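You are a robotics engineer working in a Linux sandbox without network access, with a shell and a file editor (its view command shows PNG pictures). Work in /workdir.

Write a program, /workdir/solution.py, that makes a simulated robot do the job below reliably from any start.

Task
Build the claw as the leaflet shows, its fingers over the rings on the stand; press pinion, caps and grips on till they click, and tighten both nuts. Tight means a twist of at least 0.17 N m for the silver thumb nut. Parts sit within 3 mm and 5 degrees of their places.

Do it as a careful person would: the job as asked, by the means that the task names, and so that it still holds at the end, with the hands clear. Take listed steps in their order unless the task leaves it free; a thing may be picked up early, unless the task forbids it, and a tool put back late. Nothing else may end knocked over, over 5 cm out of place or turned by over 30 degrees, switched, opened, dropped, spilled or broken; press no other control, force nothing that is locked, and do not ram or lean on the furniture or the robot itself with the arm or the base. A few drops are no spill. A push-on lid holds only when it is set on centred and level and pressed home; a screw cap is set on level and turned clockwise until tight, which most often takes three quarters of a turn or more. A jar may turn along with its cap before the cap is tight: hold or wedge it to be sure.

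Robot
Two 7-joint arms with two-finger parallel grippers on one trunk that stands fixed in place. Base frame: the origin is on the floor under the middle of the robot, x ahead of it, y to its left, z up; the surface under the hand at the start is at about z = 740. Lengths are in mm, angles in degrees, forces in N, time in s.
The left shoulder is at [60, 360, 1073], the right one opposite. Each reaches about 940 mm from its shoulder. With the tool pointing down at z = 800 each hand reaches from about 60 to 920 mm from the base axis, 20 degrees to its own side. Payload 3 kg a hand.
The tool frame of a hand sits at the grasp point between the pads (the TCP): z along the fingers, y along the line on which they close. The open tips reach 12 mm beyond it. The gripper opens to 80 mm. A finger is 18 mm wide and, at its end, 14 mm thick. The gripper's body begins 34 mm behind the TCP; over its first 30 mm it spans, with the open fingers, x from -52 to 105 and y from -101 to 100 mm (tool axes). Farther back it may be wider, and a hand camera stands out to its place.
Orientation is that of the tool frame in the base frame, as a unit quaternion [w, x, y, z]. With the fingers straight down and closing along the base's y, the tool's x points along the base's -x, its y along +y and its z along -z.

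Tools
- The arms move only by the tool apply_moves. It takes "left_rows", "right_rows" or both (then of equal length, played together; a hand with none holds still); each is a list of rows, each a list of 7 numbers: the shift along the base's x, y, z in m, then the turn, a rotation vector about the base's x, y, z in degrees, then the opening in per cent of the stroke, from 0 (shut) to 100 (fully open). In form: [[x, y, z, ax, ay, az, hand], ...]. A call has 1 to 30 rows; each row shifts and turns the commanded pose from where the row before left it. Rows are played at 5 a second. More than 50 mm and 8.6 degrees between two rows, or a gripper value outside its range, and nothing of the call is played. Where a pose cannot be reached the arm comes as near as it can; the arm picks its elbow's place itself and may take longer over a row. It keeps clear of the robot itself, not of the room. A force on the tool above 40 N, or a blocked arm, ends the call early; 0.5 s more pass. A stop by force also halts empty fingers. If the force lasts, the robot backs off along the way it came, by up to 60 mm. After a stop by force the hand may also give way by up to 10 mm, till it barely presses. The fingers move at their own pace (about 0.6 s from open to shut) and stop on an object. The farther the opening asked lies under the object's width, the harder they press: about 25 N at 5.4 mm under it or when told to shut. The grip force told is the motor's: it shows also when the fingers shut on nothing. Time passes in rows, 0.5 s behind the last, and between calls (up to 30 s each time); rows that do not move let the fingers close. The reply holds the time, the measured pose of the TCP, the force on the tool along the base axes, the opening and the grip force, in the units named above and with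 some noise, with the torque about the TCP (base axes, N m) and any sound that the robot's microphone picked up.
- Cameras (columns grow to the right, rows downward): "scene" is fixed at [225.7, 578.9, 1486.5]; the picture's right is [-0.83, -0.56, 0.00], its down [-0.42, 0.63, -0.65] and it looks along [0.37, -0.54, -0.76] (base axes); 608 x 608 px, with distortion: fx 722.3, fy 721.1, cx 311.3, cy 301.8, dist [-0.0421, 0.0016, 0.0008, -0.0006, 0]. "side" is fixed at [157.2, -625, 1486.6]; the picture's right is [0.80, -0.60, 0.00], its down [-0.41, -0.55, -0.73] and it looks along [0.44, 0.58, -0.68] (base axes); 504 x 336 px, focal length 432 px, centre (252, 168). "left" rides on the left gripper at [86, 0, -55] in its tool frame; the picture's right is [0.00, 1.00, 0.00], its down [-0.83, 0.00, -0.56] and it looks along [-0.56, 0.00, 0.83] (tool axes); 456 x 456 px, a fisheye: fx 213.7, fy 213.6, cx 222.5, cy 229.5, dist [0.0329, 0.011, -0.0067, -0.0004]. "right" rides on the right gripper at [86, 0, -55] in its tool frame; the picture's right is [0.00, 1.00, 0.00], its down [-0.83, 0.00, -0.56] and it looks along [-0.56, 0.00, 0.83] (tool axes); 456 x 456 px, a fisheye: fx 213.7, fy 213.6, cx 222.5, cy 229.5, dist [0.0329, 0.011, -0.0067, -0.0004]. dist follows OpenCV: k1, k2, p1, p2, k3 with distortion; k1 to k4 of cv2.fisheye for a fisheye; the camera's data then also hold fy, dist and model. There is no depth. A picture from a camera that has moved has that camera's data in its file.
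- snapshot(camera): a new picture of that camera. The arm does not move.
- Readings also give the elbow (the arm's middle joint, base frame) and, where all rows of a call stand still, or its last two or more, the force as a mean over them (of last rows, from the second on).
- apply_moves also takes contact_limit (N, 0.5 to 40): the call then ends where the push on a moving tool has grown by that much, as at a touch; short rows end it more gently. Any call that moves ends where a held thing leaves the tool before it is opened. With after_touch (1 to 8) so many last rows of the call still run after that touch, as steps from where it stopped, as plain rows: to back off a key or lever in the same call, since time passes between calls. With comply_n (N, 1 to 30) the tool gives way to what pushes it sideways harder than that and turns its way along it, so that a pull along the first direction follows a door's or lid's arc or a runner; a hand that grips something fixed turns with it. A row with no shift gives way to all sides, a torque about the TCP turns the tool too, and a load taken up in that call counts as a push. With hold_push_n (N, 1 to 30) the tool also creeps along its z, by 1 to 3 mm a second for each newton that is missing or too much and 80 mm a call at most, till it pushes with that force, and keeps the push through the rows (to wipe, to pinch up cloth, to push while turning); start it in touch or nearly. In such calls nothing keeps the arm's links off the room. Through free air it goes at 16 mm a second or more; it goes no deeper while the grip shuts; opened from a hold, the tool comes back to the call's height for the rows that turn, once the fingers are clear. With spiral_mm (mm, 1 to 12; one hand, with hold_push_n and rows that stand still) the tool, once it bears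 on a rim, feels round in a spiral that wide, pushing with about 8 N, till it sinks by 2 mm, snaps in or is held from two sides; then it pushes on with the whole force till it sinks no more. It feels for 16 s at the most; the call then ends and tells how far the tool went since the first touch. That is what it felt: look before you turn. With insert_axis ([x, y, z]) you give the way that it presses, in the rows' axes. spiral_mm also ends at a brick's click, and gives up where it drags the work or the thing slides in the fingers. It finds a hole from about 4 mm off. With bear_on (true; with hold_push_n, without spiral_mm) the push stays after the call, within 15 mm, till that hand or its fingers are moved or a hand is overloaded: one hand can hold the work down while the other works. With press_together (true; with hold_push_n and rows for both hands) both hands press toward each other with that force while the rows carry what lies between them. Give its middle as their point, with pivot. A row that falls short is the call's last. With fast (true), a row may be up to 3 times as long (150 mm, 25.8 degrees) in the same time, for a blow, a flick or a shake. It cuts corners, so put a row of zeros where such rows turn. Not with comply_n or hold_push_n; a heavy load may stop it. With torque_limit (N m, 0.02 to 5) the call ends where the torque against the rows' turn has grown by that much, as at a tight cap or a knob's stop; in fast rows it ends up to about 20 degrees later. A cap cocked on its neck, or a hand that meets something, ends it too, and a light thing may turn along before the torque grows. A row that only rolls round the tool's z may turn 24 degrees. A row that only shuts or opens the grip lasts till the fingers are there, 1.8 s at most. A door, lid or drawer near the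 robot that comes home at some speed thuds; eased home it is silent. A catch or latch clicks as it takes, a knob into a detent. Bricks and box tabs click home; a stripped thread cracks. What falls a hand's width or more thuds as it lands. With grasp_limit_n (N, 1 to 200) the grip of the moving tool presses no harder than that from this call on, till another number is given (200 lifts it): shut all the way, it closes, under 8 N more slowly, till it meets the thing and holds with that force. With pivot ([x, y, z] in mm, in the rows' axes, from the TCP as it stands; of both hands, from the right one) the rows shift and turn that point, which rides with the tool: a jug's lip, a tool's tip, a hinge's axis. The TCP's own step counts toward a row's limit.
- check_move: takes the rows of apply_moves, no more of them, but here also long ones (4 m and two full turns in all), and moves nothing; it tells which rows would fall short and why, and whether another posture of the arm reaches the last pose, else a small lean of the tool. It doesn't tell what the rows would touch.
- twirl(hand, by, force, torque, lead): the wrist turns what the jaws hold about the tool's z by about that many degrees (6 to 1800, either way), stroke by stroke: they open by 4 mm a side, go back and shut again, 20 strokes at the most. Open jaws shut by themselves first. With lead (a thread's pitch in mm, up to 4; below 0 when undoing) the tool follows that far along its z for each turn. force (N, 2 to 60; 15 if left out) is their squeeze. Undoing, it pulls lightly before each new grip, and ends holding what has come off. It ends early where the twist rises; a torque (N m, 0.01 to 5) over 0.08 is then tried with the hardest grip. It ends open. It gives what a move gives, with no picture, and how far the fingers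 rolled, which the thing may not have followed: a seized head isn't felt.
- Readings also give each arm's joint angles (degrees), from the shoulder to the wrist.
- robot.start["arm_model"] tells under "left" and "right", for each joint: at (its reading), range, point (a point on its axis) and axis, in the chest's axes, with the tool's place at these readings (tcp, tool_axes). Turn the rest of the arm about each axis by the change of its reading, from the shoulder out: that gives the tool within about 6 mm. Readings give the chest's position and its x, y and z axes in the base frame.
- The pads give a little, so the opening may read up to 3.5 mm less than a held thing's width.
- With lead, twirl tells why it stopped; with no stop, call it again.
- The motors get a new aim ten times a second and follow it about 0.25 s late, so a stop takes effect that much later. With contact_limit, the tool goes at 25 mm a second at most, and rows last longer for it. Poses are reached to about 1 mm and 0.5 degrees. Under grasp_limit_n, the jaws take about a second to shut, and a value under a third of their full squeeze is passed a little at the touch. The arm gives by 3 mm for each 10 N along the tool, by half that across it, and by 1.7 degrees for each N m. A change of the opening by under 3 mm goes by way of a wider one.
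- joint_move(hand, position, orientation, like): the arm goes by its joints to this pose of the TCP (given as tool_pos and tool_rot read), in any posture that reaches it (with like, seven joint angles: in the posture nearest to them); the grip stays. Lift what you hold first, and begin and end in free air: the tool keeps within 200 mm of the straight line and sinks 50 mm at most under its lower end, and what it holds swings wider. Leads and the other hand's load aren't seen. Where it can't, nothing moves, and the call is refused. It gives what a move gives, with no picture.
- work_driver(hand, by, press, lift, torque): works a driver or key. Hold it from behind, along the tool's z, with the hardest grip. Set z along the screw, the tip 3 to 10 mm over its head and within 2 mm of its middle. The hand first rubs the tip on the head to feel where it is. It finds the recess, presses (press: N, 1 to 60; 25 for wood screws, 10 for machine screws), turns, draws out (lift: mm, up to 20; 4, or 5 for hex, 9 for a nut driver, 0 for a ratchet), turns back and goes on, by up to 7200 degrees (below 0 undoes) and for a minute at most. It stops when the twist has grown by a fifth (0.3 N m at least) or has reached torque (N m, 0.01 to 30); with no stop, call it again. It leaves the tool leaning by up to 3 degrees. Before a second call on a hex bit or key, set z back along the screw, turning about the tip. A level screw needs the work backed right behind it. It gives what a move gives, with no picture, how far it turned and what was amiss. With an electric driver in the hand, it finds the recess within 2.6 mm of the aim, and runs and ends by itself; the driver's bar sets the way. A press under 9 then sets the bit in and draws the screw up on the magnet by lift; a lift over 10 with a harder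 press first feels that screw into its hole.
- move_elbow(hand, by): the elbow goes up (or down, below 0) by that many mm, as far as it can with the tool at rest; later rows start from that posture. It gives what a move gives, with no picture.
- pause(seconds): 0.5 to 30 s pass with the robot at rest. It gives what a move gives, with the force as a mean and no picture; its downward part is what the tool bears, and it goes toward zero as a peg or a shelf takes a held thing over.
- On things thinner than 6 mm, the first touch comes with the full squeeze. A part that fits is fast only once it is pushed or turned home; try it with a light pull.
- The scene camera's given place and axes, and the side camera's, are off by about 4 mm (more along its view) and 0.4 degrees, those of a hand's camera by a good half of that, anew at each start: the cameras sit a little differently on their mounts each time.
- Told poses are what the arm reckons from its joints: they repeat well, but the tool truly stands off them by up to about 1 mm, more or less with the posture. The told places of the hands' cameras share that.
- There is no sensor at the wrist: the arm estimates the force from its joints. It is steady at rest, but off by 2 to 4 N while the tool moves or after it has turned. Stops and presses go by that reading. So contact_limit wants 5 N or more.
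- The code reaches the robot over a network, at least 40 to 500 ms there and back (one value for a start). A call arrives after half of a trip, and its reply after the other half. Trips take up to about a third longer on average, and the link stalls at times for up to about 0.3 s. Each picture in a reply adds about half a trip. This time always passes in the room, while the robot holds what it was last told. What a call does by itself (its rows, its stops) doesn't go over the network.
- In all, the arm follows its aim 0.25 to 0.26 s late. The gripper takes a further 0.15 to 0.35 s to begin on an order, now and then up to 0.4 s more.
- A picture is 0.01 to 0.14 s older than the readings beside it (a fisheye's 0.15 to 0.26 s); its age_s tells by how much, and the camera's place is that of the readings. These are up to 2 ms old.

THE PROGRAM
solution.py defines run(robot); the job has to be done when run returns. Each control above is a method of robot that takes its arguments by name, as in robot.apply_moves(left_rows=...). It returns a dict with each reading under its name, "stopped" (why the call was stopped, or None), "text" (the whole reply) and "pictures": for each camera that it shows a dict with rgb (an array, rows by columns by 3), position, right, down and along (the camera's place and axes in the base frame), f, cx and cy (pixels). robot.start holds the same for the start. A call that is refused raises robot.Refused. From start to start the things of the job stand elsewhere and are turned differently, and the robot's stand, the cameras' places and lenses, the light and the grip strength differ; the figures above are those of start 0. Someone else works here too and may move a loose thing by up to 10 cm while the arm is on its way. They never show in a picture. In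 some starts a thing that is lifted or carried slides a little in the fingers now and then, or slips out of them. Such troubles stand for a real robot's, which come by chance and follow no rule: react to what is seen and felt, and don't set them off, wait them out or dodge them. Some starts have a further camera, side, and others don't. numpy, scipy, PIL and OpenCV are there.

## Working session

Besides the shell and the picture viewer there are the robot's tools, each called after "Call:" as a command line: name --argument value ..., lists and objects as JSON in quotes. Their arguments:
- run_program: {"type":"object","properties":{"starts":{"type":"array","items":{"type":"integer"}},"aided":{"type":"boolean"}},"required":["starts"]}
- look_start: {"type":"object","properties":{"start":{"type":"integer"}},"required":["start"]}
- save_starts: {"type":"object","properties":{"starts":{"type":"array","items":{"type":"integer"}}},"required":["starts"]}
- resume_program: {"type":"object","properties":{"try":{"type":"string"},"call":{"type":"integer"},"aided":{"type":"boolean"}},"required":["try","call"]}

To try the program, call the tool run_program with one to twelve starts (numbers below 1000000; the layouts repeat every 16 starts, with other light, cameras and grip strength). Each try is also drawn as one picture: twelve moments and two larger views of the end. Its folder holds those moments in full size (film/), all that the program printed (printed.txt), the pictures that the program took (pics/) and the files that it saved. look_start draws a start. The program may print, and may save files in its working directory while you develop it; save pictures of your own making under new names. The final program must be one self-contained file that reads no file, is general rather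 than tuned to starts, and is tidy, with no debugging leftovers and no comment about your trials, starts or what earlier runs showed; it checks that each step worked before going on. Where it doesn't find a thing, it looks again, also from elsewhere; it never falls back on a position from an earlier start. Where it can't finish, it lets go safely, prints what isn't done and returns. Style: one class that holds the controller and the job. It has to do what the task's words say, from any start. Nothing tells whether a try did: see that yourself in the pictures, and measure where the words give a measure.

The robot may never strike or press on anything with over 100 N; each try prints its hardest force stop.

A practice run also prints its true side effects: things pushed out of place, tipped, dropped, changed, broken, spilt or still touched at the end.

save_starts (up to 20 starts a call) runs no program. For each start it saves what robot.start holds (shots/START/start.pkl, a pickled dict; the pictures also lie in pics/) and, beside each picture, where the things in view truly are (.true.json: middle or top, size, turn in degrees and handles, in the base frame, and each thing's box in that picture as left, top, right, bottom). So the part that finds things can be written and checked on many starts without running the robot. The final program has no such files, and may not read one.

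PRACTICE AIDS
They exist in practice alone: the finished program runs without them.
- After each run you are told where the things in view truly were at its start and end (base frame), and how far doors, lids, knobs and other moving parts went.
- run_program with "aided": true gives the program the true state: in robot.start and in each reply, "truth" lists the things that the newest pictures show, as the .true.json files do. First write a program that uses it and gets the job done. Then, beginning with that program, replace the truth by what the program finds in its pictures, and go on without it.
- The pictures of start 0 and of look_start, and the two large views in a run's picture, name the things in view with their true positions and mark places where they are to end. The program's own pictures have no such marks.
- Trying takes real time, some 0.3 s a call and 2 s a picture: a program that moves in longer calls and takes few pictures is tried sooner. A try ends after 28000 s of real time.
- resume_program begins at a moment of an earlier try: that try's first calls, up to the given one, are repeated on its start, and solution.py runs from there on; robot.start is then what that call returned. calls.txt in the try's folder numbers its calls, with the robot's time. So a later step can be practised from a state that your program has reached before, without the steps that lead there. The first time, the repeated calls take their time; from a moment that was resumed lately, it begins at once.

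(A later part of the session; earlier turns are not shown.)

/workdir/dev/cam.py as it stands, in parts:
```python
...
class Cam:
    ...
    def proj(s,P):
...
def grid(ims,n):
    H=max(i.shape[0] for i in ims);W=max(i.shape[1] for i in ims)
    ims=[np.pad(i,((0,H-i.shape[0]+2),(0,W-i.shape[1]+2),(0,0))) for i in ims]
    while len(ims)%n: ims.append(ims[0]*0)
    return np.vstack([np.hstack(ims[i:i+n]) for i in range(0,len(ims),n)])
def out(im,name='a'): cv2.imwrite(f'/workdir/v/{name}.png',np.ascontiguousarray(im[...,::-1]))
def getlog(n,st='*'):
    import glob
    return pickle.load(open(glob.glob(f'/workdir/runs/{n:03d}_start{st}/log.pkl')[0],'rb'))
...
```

Call:
run_program --starts '[0,1,2,3,4,5,6,7,8,9,10,11]' --aided true

```text
start 0: the program ran to its end; ended at 18 s after 18 calls; force stops 0; side effects: none; picture: runs/006_start0/film.png
truly, at the start (base frame, mm): claw body middle [698.0, -59.0, 775.0], turned -91.0 degrees; blue servo middle [656.0, -244.0, 762.0], turned -143.0 degrees; geared arm middle [513.0, 133.0, 752.0], turned -103.0 degrees; straight link middle [845.0, 188.0, 752.0], turned -171.0 degrees; left claw finger middle [703.0, 211.0, 755.0], turned -169.0 degrees; short brass spacer middle [464.0, -282.0, 745.0], turned -92.0 degrees; geared arm middle [612.0, 162.0, 756.0], turned -90.0 degrees; straight link middle [477.0, 28.0, 752.0], turned -78.0 degrees; right claw finger middle [575.0, 326.0, 751.0], turned -99.0 degrees; short brass spacer middle [506.0, -322.0, 745.0], turned -94.0 degrees; claw cover middle [722.0, -334.0, 754.0], turned -90.0 degrees; red pinion middle [751.0, -189.0, 752.0], turned 159.0 degrees; push-on cap middle [651.0, -440.0, 746.0], turned 2.0 degrees; push-on cap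 middle [398.0, -269.0, 746.0], turned 110.0 degrees; rubber grip middle [753.0, 95.0, 753.0], turned 88.0 degrees; silver thumb nut middle [636.0, -377.0, 750.0], turned -107.0 degrees
truly, at the end (base frame, mm): claw body middle [698.0, -59.0, 775.0], turned -91.0 degrees; blue servo middle [656.0, -244.0, 762.0], turned -143.0 degrees; geared arm middle [513.0, 133.0, 752.0], turned -103.0 degrees; straight link middle [845.0, 188.0, 752.0], turned -171.0 degrees; left claw finger middle [703.0, 211.0, 755.0], turned -169.0 degrees; short brass spacer middle [464.0, -282.0, 745.0], turned -92.0 degrees; geared arm middle [612.0, 162.0, 756.0], turned -90.0 degrees; straight link middle [477.0, 28.0, 752.0], turned -78.0 degrees; right claw finger middle [575.0, 326.0, 751.0], turned -99.0 degrees; short brass spacer middle [506.0, -322.0, 745.0], turned -94.0 degrees; claw cover middle [722.0, -334.0, 754.0], turned -90.0 degrees; red pinion middle [751.0, -189.0, 752.0], turned 159.0 degrees; push-on cap middle [651.0, -440.0, 746.0], turned 2.0 degrees; push-on cap middle [398.0, -269.0, 746.0], turned 110.0 degrees; rubber grip middle [753.0, 95.0, 753.0], turned 88.0 degrees; silver thumb nut middle [636.0, -377.0, 750.0], turned -107.0 degrees

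start 1: the program ran to its end; ended at 18 s after 18 calls; force stops 0; side effects: none; picture: runs/006_start1/film.png
truly, at the start (base frame, mm): claw body middle [688.0, -3.0, 775.0], turned -86.0 degrees; blue servo middle [729.0, -366.0, 758.0], turned 168.0 degrees; geared arm middle [494.0, 200.0, 752.0], turned -145.0 degrees; straight link middle [496.0, 359.0, 752.0], turned -4.0 degrees; left claw finger middle [750.0, 298.0, 755.0], turned -73.0 degrees; short brass spacer middle [634.0, -348.0, 745.0], turned -138.0 degrees; geared arm middle [644.0, 213.0, 756.0], turned 60.0 degrees; straight link middle [506.0, 105.0, 752.0], turned 55.0 degrees; right claw finger middle [764.0, 185.0, 755.0], turned 138.0 degrees; short brass spacer middle [567.0, -164.0, 749.0], turned 80.0 degrees; claw cover middle [722.0, -284.0, 754.0], turned -90.0 degrees; red pinion middle [509.0, -85.0, 748.0], turned -35.0 degrees; push-on cap middle [527.0, -33.0, 746.0], turned -59.0 degrees; push-on cap middle [486.0, -227.0, 746.0], turned -31.0 degrees; rubber grip middle [629.0, -260.0, 753.0], turned -102.0 degrees; silver thumb nut middle [769.0, -223.0, 750.0], turned 47.0 degrees
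truly, at the end (base frame, mm): claw body middle [688.0, -3.0, 775.0], turned -86.0 degrees; blue servo middle [729.0, -366.0, 758.0], turned 168.0 degrees; geared arm middle [494.0, 200.0, 752.0], turned -145.0 degrees; straight link middle [496.0, 359.0, 752.0], turned -4.0 degrees; left claw finger middle [750.0, 298.0, 755.0], turned -73.0 degrees; short brass spacer middle [634.0, -348.0, 745.0], turned -138.0 degrees; geared arm middle [644.0, 213.0, 756.0], turned 60.0 degrees; straight link middle [506.0, 105.0, 752.0], turned 55.0 degrees; right claw finger middle [764.0, 185.0, 755.0], turned 138.0 degrees; short brass spacer middle [567.0, -164.0, 749.0], turned 80.0 degrees; claw cover middle [722.0, -284.0, 754.0], turned -90.0 degrees; red pinion middle [509.0, -85.0, 748.0], turned -35.0 degrees; push-on cap middle [527.0, -33.0, 746.0], turned -59.0 degrees; push-on cap middle [486.0, -227.0, 746.0], turned -31.0 degrees; rubber grip middle [629.0, -260.0, 753.0], turned -102.0 degrees; silver thumb nut middle [769.0, -223.0, 750.0], turned 47.0 degrees

start 2: the program ran to its end; ended at 13 s after 18 calls; force stops 0; side effects: none; picture: runs/006_start2/film.png
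truly, at the start (base frame, mm): claw body middle [673.0, 40.0, 775.0], turned -90.0 degrees; blue servo middle [891.0, -218.0, 758.0], turned -101.0 degrees; geared arm middle [612.0, 328.0, 756.0], turned -90.0 degrees; straight link middle [496.0, 203.0, 752.0], turned -103.0 degrees; left claw finger middle [737.0, 304.0, 755.0], turned -49.0 degrees; short brass spacer middle [602.0, -315.0, 745.0], turned 88.0 degrees; geared arm middle [497.0, 109.0, 752.0], turned 140.0 degrees; straight link middle [730.0, 445.0, 752.0], turned -129.0 degrees; right claw finger middle [725.0, 193.0, 755.0], turned 87.0 degrees; short brass spacer middle [748.0, -312.0, 745.0], turned 24.0 degrees; claw cover middle [722.0, -234.0, 754.0], turned -90.0 degrees; red pinion middle [600.0, -108.0, 752.0], turned 4.0 degrees; push-on cap middle [709.0, -84.0, 750.0], turned -115.0 degrees; push-on cap middle [486.0, -144.0, 746.0], turned -180.0 degrees; rubber grip middle [544.0, -321.0, 749.0], turned -13.0 degrees; silver thumb nut middle [629.0, -266.0, 750.0], turned 42.0 degrees
truly, at the end (base frame, mm): claw body middle [673.0, 40.0, 775.0], turned -90.0 degrees; blue servo middle [891.0, -218.0, 758.0], turned -101.0 degrees; geared arm middle [612.0, 328.0, 756.0], turned -90.0 degrees; straight link middle [496.0, 203.0, 752.0], turned -103.0 degrees; left claw finger middle [737.0, 304.0, 755.0], turned -49.0 degrees; short brass spacer middle [602.0, -315.0, 745.0], turned 88.0 degrees; geared arm middle [497.0, 109.0, 752.0], turned 140.0 degrees; straight link middle [730.0, 445.0, 752.0], turned -129.0 degrees; right claw finger middle [725.0, 193.0, 755.0], turned 87.0 degrees; short brass spacer middle [748.0, -312.0, 745.0], turned 24.0 degrees; claw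 cover middle [722.0, -234.0, 754.0], turned -90.0 degrees; red pinion middle [600.0, -108.0, 752.0], turned 4.0 degrees; push-on cap middle [709.0, -84.0, 750.0], turned -115.0 degrees; push-on cap middle [486.0, -144.0, 746.0], turned -180.0 degrees; rubber grip middle [544.0, -321.0, 749.0], turned -13.0 degrees; silver thumb nut middle [629.0, -266.0, 750.0], turned 42.0 degrees

start 3: the program ran to its end; ended at 12 s after 18 calls; force stops 0; side effects: none; picture: runs/006_start3/film.png
truly, at the start (base frame, mm): claw body middle [677.0, -47.0, 775.0], turned -86.0 degrees; blue servo middle [588.0, -296.0, 762.0], turned 163.0 degrees; geared arm middle [595.0, 183.0, 756.0], turned -79.0 degrees; straight link middle [446.0, 283.0, 752.0], turned -37.0 degrees; left claw finger middle [731.0, 202.0, 755.0], turned -90.0 degrees; short brass spacer middle [463.0, -349.0, 745.0], turned -177.0 degrees; geared arm middle [441.0, 127.0, 752.0], turned 164.0 degrees; straight link middle [629.0, 301.0, 752.0], turned -82.0 degrees; right claw finger middle [728.0, 114.0, 755.0], turned -70.0 degrees; short brass spacer middle [794.0, -261.0, 749.0], turned -128.0 degrees; claw cover middle [722.0, -334.0, 754.0], turned -90.0 degrees; red pinion middle [535.0, -183.0, 748.0], turned -156.0 degrees; push-on cap middle [808.0, -156.0, 746.0], turned -7.0 degrees; push-on cap middle [516.0, -293.0, 746.0], turned -13.0 degrees; rubber grip middle [503.0, -360.0, 749.0], turned -135.0 degrees; silver thumb nut middle [535.0, -251.0, 746.0], turned -148.0 degrees
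truly, at the end (base frame, mm): claw body middle [677.0, -47.0, 775.0], turned -86.0 degrees; blue servo middle [588.0, -296.0, 762.0], turned 163.0 degrees; geared arm middle [595.0, 183.0, 756.0], turned -79.0 degrees; straight link middle [446.0, 283.0, 752.0], turned -37.0 degrees; left claw finger middle [731.0, 202.0, 755.0], turned -90.0 degrees; short brass spacer middle [463.0, -349.0, 745.0], turned -177.0 degrees; geared arm middle [441.0, 127.0, 752.0], turned 164.0 degrees; straight link middle [629.0, 301.0, 752.0], turned -82.0 degrees; right claw finger middle [728.0, 114.0, 755.0], turned -70.0 degrees; short brass spacer middle [794.0, -261.0, 749.0], turned -128.0 degrees; claw cover middle [722.0, -334.0, 754.0], turned -90.0 degrees; red pinion middle [535.0, -183.0, 748.0], turned -156.0 degrees; push-on cap middle [808.0, -156.0, 746.0], turned -7.0 degrees; push-on cap middle [516.0, -293.0, 746.0], turned -13.0 degrees; rubber grip middle [503.0, -360.0, 749.0], turned -135.0 degrees; silver thumb nut middle [535.0, -251.0, 746.0], turned -148.0 degrees

start 4: the program ran to its end; ended at 13 s after 18 calls; force stops 0; side effects: none; picture: runs/006_start4/film.png
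truly, at the start (base frame, mm): claw body middle [673.0, -66.0, 775.0], turned -89.0 degrees; blue servo middle [585.0, -472.0, 758.0], turned -55.0 degrees; geared arm middle [609.0, 362.0, 752.0], turned 70.0 degrees; straight link middle [509.0, 194.0, 752.0], turned 114.0 degrees; left claw finger middle [731.0, 202.0, 755.0], turned -90.0 degrees; short brass spacer middle [790.0, -256.0, 749.0], turned 149.0 degrees; geared arm middle [426.0, 210.0, 752.0], turned 155.0 degrees; straight link middle [753.0, 258.0, 756.0], turned 97.0 degrees; right claw finger middle [650.0, 119.0, 755.0], turned 81.0 degrees; short brass spacer middle [750.0, -398.0, 745.0], turned 179.0 degrees; claw cover middle [722.0, -334.0, 754.0], turned -90.0 degrees; red pinion middle [681.0, -417.0, 748.0], turned -168.0 degrees; push-on cap middle [509.0, -290.0, 746.0], turned -96.0 degrees; rubber grip middle [516.0, -46.0, 749.0], turned 32.0 degrees; silver thumb nut middle [628.0, -204.0, 750.0], turned 7.0 degrees; push-on cap middle [456.0, -91.0, 746.0], turned -52.0 degrees
truly, at the end (base frame, mm): claw body middle [673.0, -66.0, 775.0], turned -89.0 degrees; blue servo middle [585.0, -472.0, 758.0], turned -55.0 degrees; geared arm middle [609.0, 362.0, 752.0], turned 70.0 degrees; straight link middle [509.0, 194.0, 752.0], turned 114.0 degrees; left claw finger middle [731.0, 202.0, 755.0], turned -90.0 degrees; short brass spacer middle [790.0, -256.0, 749.0], turned 149.0 degrees; geared arm middle [426.0, 210.0, 752.0], turned 155.0 degrees; straight link middle [753.0, 258.0, 756.0], turned 97.0 degrees; right claw finger middle [650.0, 119.0, 755.0], turned 81.0 degrees; short brass spacer middle [750.0, -398.0, 745.0], turned 179.0 degrees; claw cover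 middle [722.0, -334.0, 754.0], turned -90.0 degrees; red pinion middle [681.0, -417.0, 748.0], turned -168.0 degrees; push-on cap middle [509.0, -290.0, 746.0], turned -96.0 degrees; rubber grip middle [516.0, -46.0, 749.0], turned 32.0 degrees; silver thumb nut middle [628.0, -204.0, 750.0], turned 7.0 degrees; push-on cap middle [456.0, -91.0, 746.0], turned -52.0 degrees

start 5: the program ran to its end; ended at 16 s after 18 calls; force stops 0; side effects: none; picture: runs/006_start5/film.png
truly, at the start (base frame, mm): claw body middle [673.0, 40.0, 775.0], turned -90.0 degrees; blue servo middle [475.0, -52.0, 758.0], turned 32.0 degrees; geared arm middle [640.0, 286.0, 756.0], turned -172.0 degrees; straight link middle [496.0, 112.0, 752.0], turned 13.0 degrees; left claw finger middle [809.0, 370.0, 751.0], turned -143.0 degrees; short brass spacer middle [615.0, -209.0, 749.0], turned 106.0 degrees; geared arm middle [659.0, 427.0, 752.0], turned 34.0 degrees; straight link middle [493.0, 419.0, 752.0], turned -26.0 degrees; right claw finger middle [737.0, 172.0, 755.0], turned 74.0 degrees; short brass spacer middle [520.0, -199.0, 745.0], turned 98.0 degrees; claw cover middle [722.0, -234.0, 754.0], turned -90.0 degrees; red pinion middle [863.0, -240.0, 748.0], turned -65.0 degrees; push-on cap middle [482.0, -311.0, 746.0], turned 146.0 degrees; push-on cap middle [748.0, -170.0, 750.0], turned -170.0 degrees; rubber grip middle [671.0, -316.0, 749.0], turned -58.0 degrees; silver thumb nut middle [584.0, -299.0, 748.0], turned -166.0 degrees
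truly, at the end (base frame, mm): claw body middle [673.0, 40.0, 775.0], turned -90.0 degrees; blue servo middle [475.0, -52.0, 758.0], turned 32.0 degrees; geared arm middle [640.0, 286.0, 756.0], turned -172.0 degrees; straight link middle [496.0, 112.0, 752.0], turned 13.0 degrees; left claw finger middle [809.0, 370.0, 751.0], turned -143.0 degrees; short brass spacer middle [615.0, -209.0, 749.0], turned 106.0 degrees; geared arm middle [659.0, 427.0, 752.0], turned 34.0 degrees; straight link middle [493.0, 419.0, 752.0], turned -26.0 degrees; right claw finger middle [737.0, 172.0, 755.0], turned 74.0 degrees; short brass spacer middle [520.0, -199.0, 745.0], turned 98.0 degrees; claw cover middle [722.0, -234.0, 754.0], turned -90.0 degrees; red pinion middle [863.0, -240.0, 748.0], turned -65.0 degrees; push-on cap middle [482.0, -311.0, 746.0], turned 146.0 degrees; push-on cap middle [748.0, -170.0, 750.0], turned -170.0 degrees; rubber grip middle [671.0, -316.0, 749.0], turned -58.0 degrees; silver thumb nut middle [584.0, -299.0, 748.0], turned -166.0 degrees

start 6: the program ran to its end; ended at 11 s after 18 calls; force stops 0; side effects: none; picture: runs/006_start6/film.png
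truly, at the start (base frame, mm): claw body middle [700.0, 36.0, 775.0], turned -88.0 degrees; blue servo middle [775.0, -142.0, 762.0], turned 13.0 degrees; geared arm middle [611.0, 431.0, 752.0], turned -123.0 degrees; straight link middle [722.0, 307.0, 756.0], turned -68.0 degrees; left claw finger middle [815.0, 359.0, 751.0], turned -159.0 degrees; short brass spacer middle [789.0, 137.0, 745.0], turned -45.0 degrees; geared arm middle [612.0, 262.0, 756.0], turned -90.0 degrees; straight link middle [520.0, 225.0, 752.0], turned 134.0 degrees; right claw finger middle [731.0, 223.0, 755.0], turned -90.0 degrees; short brass spacer middle [571.0, -316.0, 745.0], turned -64.0 degrees; claw cover middle [722.0, -234.0, 754.0], turned -90.0 degrees; red pinion middle [509.0, 66.0, 748.0], turned 73.0 degrees; push-on cap middle [461.0, -315.0, 746.0], turned 33.0 degrees; push-on cap middle [498.0, 18.0, 746.0], turned 108.0 degrees; rubber grip middle [589.0, -173.0, 753.0], turned -4.0 degrees; silver thumb nut middle [584.0, -88.0, 750.0], turned 73.0 degrees
truly, at the end (base frame, mm): claw body middle [700.0, 36.0, 775.0], turned -88.0 degrees; blue servo middle [775.0, -142.0, 762.0], turned 13.0 degrees; geared arm middle [611.0, 431.0, 752.0], turned -123.0 degrees; straight link middle [722.0, 307.0, 756.0], turned -68.0 degrees; left claw finger middle [815.0, 359.0, 751.0], turned -159.0 degrees; short brass spacer middle [789.0, 137.0, 745.0], turned -45.0 degrees; geared arm middle [612.0, 262.0, 756.0], turned -90.0 degrees; straight link middle [520.0, 225.0, 752.0], turned 134.0 degrees; right claw finger middle [731.0, 223.0, 755.0], turned -90.0 degrees; short brass spacer middle [571.0, -316.0, 745.0], turned -64.0 degrees; claw cover middle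 [722.0, -234.0, 754.0], turned -90.0 degrees; red pinion middle [509.0, 66.0, 748.0], turned 73.0 degrees; push-on cap middle [461.0, -315.0, 746.0], turned 33.0 degrees; push-on cap middle [498.0, 18.0, 746.0], turned 108.0 degrees; rubber grip middle [589.0, -173.0, 753.0], turned -4.0 degrees; silver thumb nut middle [584.0, -88.0, 750.0], turned 73.0 degrees

start 7: the program ran to its end; ended at 17 s after 18 calls; force stops 0; side effects: none; picture: runs/006_start7/film.png
truly, at the start (base frame, mm): claw body middle [667.0, 21.0, 775.0], turned -90.0 degrees; blue servo middle [743.0, -175.0, 762.0], turned 77.0 degrees; geared arm middle [632.0, 466.0, 752.0], turned 23.0 degrees; straight link middle [451.0, -5.0, 752.0], turned 135.0 degrees; left claw finger middle [726.0, 310.0, 755.0], turned -88.0 degrees; short brass spacer middle [536.0, -107.0, 745.0], turned -4.0 degrees; geared arm middle [611.0, 263.0, 756.0], turned 110.0 degrees; straight link middle [443.0, 279.0, 752.0], turned -15.0 degrees; right claw finger middle [728.0, 231.0, 755.0], turned -88.0 degrees; short brass spacer middle [514.0, 142.0, 745.0], turned 89.0 degrees; claw cover middle [722.0, -234.0, 754.0], turned -90.0 degrees; red pinion middle [585.0, -145.0, 752.0], turned 33.0 degrees; push-on cap middle [735.0, 131.0, 746.0], turned 19.0 degrees; push-on cap middle [782.0, -308.0, 746.0], turned -108.0 degrees; rubber grip middle [519.0, -244.0, 749.0], turned 151.0 degrees; silver thumb nut middle [787.0, -123.0, 750.0], turned 68.0 degrees
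truly, at the end (base frame, mm): claw body middle [667.0, 21.0, 775.0], turned -90.0 degrees; blue servo middle [743.0, -175.0, 762.0], turned 77.0 degrees; geared arm middle [632.0, 466.0, 752.0], turned 23.0 degrees; straight link middle [451.0, -5.0, 752.0], turned 135.0 degrees; left claw finger middle [726.0, 310.0, 755.0], turned -88.0 degrees; short brass spacer middle [536.0, -107.0, 745.0], turned -4.0 degrees; geared arm middle [611.0, 263.0, 756.0], turned 110.0 degrees; straight link middle [443.0, 279.0, 752.0], turned -15.0 degrees; right claw finger middle [728.0, 231.0, 755.0], turned -88.0 degrees; short brass spacer middle [514.0, 142.0, 745.0], turned 89.0 degrees; claw cover middle [722.0, -234.0, 754.0], turned -90.0 degrees; red pinion middle [585.0, -145.0, 752.0], turned 33.0 degrees; push-on cap middle [735.0, 131.0, 746.0], turned 19.0 degrees; push-on cap middle [782.0, -308.0, 746.0], turned -108.0 degrees; rubber grip middle [519.0, -244.0, 749.0], turned 151.0 degrees; silver thumb nut middle [787.0, -123.0, 750.0], turned 68.0 degrees

start 8: the program ran to its end; ended at 14 s after 18 calls; force stops 0; side effects: none; picture: runs/006_start8/film.png
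truly, at the start (base frame, mm): claw body middle [734.0, 56.0, 775.0], turned -92.0 degrees; blue servo middle [676.0, -95.0, 762.0], turned -170.0 degrees; geared arm middle [542.0, 395.0, 752.0], turned -162.0 degrees; straight link middle [506.0, -48.0, 752.0], turned -149.0 degrees; left claw finger middle [715.0, 335.0, 755.0], turned 94.0 degrees; short brass spacer middle [626.0, -208.0, 749.0], turned 94.0 degrees; geared arm middle [544.0, 278.0, 752.0], turned -23.0 degrees; straight link middle [682.0, 189.0, 756.0], turned -45.0 degrees; right claw finger middle [782.0, 209.0, 755.0], turned -90.0 degrees; short brass spacer middle [568.0, 83.0, 745.0], turned 79.0 degrees; claw cover middle [772.0, -234.0, 754.0], turned -90.0 degrees; red pinion middle [719.0, -106.0, 752.0], turned 162.0 degrees; push-on cap middle [791.0, -177.0, 750.0], turned 137.0 degrees; push-on cap middle [782.0, -64.0, 746.0], turned -64.0 degrees; rubber grip middle [804.0, -281.0, 753.0], turned 26.0 degrees; silver thumb nut middle [531.0, -188.0, 746.0], turned 63.0 degrees
truly, at the end (base frame, mm): claw body middle [734.0, 56.0, 775.0], turned -92.0 degrees; blue servo middle [676.0, -95.0, 762.0], turned -170.0 degrees; geared arm middle [542.0, 395.0, 752.0], turned -162.0 degrees; straight link middle [506.0, -48.0, 752.0], turned -149.0 degrees; left claw finger middle [715.0, 335.0, 755.0], turned 94.0 degrees; short brass spacer middle [626.0, -208.0, 749.0], turned 94.0 degrees; geared arm middle [544.0, 278.0, 752.0], turned -23.0 degrees; straight link middle [682.0, 189.0, 756.0], turned -45.0 degrees; right claw finger middle [782.0, 209.0, 755.0], turned -90.0 degrees; short brass spacer middle [568.0, 83.0, 745.0], turned 79.0 degrees; claw cover middle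 [772.0, -234.0, 754.0], turned -90.0 degrees; red pinion middle [719.0, -106.0, 752.0], turned 162.0 degrees; push-on cap middle [791.0, -177.0, 750.0], turned 137.0 degrees; push-on cap middle [782.0, -64.0, 746.0], turned -64.0 degrees; rubber grip middle [804.0, -281.0, 753.0], turned 26.0 degrees; silver thumb nut middle [531.0, -188.0, 746.0], turned 63.0 degrees

start 9: the program ran to its end; ended at 12 s after 18 calls; force stops 0; side effects: none; picture: runs/006_start9/film.png
truly, at the start (base frame, mm): claw body middle [723.0, -10.0, 775.0], turned -90.0 degrees; blue servo middle [658.0, -146.0, 762.0], turned 133.0 degrees; geared arm middle [531.0, 120.0, 752.0], turned 11.0 degrees; straight link middle [584.0, 356.0, 752.0], turned -38.0 degrees; left claw finger middle [810.0, 178.0, 755.0], turned 67.0 degrees; short brass spacer middle [741.0, -367.0, 745.0], turned 172.0 degrees; geared arm middle [662.0, 174.0, 756.0], turned 98.0 degrees; straight link middle [507.0, 18.0, 752.0], turned 114.0 degrees; right claw finger middle [831.0, 359.0, 751.0], turned -116.0 degrees; short brass spacer middle [870.0, -80.0, 745.0], turned 4.0 degrees; claw cover middle [772.0, -284.0, 754.0], turned -90.0 degrees; red pinion middle [653.0, -367.0, 748.0], turned 131.0 degrees; push-on cap middle [550.0, -90.0, 746.0], turned -77.0 degrees; push-on cap middle [584.0, -380.0, 746.0], turned -11.0 degrees; rubber grip middle [475.0, -206.0, 749.0], turned -64.0 degrees; silver thumb nut middle [503.0, -103.0, 746.0], turned 129.0 degrees
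truly, at the end (base frame, mm): claw body middle [723.0, -10.0, 775.0], turned -90.0 degrees; blue servo middle [658.0, -146.0, 762.0], turned 133.0 degrees; geared arm middle [531.0, 120.0, 752.0], turned 11.0 degrees; straight link middle [584.0, 356.0, 752.0], turned -38.0 degrees; left claw finger middle [810.0, 178.0, 755.0], turned 67.0 degrees; short brass spacer middle [741.0, -367.0, 745.0], turned 172.0 degrees; geared arm middle [662.0, 174.0, 756.0], turned 98.0 degrees; straight link middle [507.0, 18.0, 752.0], turned 114.0 degrees; right claw finger middle [831.0, 359.0, 751.0], turned -116.0 degrees; short brass spacer middle [870.0, -80.0, 745.0], turned 4.0 degrees; claw cover middle [772.0, -284.0, 754.0], turned -90.0 degrees; red pinion middle [653.0, -367.0, 748.0], turned 131.0 degrees; push-on cap middle [550.0, -90.0, 746.0], turned -77.0 degrees; push-on cap middle [584.0, -380.0, 746.0], turned -11.0 degrees; rubber grip middle [475.0, -206.0, 749.0], turned -64.0 degrees; silver thumb nut middle [503.0, -103.0, 746.0], turned 129.0 degrees

start 10: the program ran to its end; ended at 16 s after 18 calls; force stops 0; side effects: none; picture: runs/006_start10/film.png
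truly, at the start (base frame, mm): claw body middle [794.0, 34.0, 775.0], turned -90.0 degrees; blue servo middle [934.0, -275.0, 758.0], turned -76.0 degrees; geared arm middle [662.0, 420.0, 752.0], turned 24.0 degrees; straight link middle [604.0, 53.0, 752.0], turned -116.0 degrees; left claw finger middle [844.0, 244.0, 755.0], turned 84.0 degrees; short brass spacer middle [679.0, -333.0, 745.0], turned -170.0 degrees; geared arm middle [712.0, 262.0, 756.0], turned -90.0 degrees; straight link middle [700.0, 320.0, 756.0], turned 95.0 degrees; right claw finger middle [546.0, 238.0, 751.0], turned -25.0 degrees; short brass spacer middle [540.0, -214.0, 745.0], turned 80.0 degrees; claw cover middle [822.0, -234.0, 754.0], turned -90.0 degrees; red pinion middle [888.0, 168.0, 752.0], turned -113.0 degrees; push-on cap middle [794.0, 135.0, 746.0], turned -52.0 degrees; push-on cap middle [775.0, -139.0, 750.0], turned -124.0 degrees; rubber grip middle [788.0, 188.0, 753.0], turned 134.0 degrees; silver thumb nut middle [747.0, -322.0, 746.0], turned -108.0 degrees
truly, at the end (base frame, mm): claw body middle [794.0, 34.0, 775.0], turned -90.0 degrees; blue servo middle [934.0, -275.0, 758.0], turned -76.0 degrees; geared arm middle [662.0, 420.0, 752.0], turned 24.0 degrees; straight link middle [604.0, 53.0, 752.0], turned -116.0 degrees; left claw finger middle [844.0, 244.0, 755.0], turned 84.0 degrees; short brass spacer middle [679.0, -333.0, 745.0], turned -170.0 degrees; geared arm middle [712.0, 262.0, 756.0], turned -90.0 degrees; straight link middle [700.0, 320.0, 756.0], turned 95.0 degrees; right claw finger middle [546.0, 238.0, 751.0], turned -25.0 degrees; short brass spacer middle [540.0, -214.0, 745.0], turned 80.0 degrees; claw cover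 middle [822.0, -234.0, 754.0], turned -90.0 degrees; red pinion middle [888.0, 168.0, 752.0], turned -113.0 degrees; push-on cap middle [794.0, 135.0, 746.0], turned -52.0 degrees; push-on cap middle [775.0, -139.0, 750.0], turned -124.0 degrees; rubber grip middle [788.0, 188.0, 753.0], turned 134.0 degrees; silver thumb nut middle [747.0, -322.0, 746.0], turned -108.0 degrees

start 11: the program ran to its end; ended at 20 s after 18 calls; force stops 0; side effects: none; picture: runs/006_start11/film.png
truly, at the start (base frame, mm): claw body middle [733.0, 0.0, 775.0], turned -90.0 degrees; blue servo middle [655.0, -173.0, 762.0], turned -49.0 degrees; geared arm middle [538.0, 216.0, 752.0], turned 33.0 degrees; straight link middle [527.0, 49.0, 752.0], turned 81.0 degrees; left claw finger middle [766.0, 229.0, 755.0], turned -165.0 degrees; short brass spacer middle [545.0, -22.0, 745.0], turned -42.0 degrees; geared arm middle [676.0, 193.0, 756.0], turned -76.0 degrees; straight link middle [579.0, 310.0, 752.0], turned 133.0 degrees; right claw finger middle [788.0, 405.0, 751.0], turned -137.0 degrees; short brass spacer middle [840.0, -100.0, 745.0], turned -94.0 degrees; claw cover middle [772.0, -284.0, 754.0], turned -90.0 degrees; red pinion middle [518.0, -130.0, 748.0], turned -122.0 degrees; push-on cap middle [684.0, -423.0, 746.0], turned 28.0 degrees; push-on cap middle [677.0, -114.0, 746.0], turned 119.0 degrees; rubber grip middle [602.0, -368.0, 749.0], turned -40.0 degrees; silver thumb nut middle [612.0, -320.0, 750.0], turned 86.0 degrees
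truly, at the end (base frame, mm): claw body middle [733.0, 0.0, 775.0], turned -90.0 degrees; blue servo middle [655.0, -173.0, 762.0], turned -49.0 degrees; geared arm middle [538.0, 216.0, 752.0], turned 33.0 degrees; straight link middle [527.0, 49.0, 752.0], turned 81.0 degrees; left claw finger middle [766.0, 229.0, 755.0], turned -165.0 degrees; short brass spacer middle [545.0, -22.0, 745.0], turned -42.0 degrees; geared arm middle [676.0, 193.0, 756.0], turned -76.0 degrees; straight link middle [579.0, 310.0, 752.0], turned 133.0 degrees; right claw finger middle [788.0, 405.0, 751.0], turned -137.0 degrees; short brass spacer middle [840.0, -100.0, 745.0], turned -94.0 degrees; claw cover middle [772.0, -284.0, 754.0], turned -90.0 degrees; red pinion middle [518.0, -130.0, 748.0], turned -122.0 degrees; push-on cap middle [684.0, -423.0, 746.0], turned 28.0 degrees; push-on cap middle [677.0, -114.0, 746.0], turned 119.0 degrees; rubber grip middle [602.0, -368.0, 749.0], turned -40.0 degrees; silver thumb nut middle [612.0, -320.0, 750.0], turned 86.0 degrees
```

```bash
cd /workdir; python3 -c "
import sys,glob; sys.path.insert(0,'dev')
from cam import *
ims=[]
for st in (0,4,7,10):
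    C=[Cam(l['pic']) for l in getlog(6,st)]
    x,y=np.meshgrid(np.arange(1020,300,-1.25),np.arange(600,-600,-1.25),indexing='ij'); P=np.dstack([x,y,x*0+748])
    best=np.full(x.shape,1e9); im=np.zeros(x.shape+(3,),np.uint8)
    for c in C:
        uv=c.proj(P).astype(np.float32); ok=(np.hypot(uv[...,0]-c.cx,uv[...,1]-c.cy)<235)&(uv.min(-1)>4)&(uv[...,0]<450)&(uv[...,1]<360)&~((uv[...,1]>278)&(abs(uv[...,0]-c.cx)>70))
        d=np.where(ok,np.linalg.norm(P-c.pos,axis=-1),1e10); m=d<best; best[m]=d[m]; im[m]=cv2.remap(c.rgb,uv[...,0],uv[...,1],cv2.INTER_CUBIC)[m]
    ims.append(im)
out(grid(ims,2))
"
```

```text
(no output)
```

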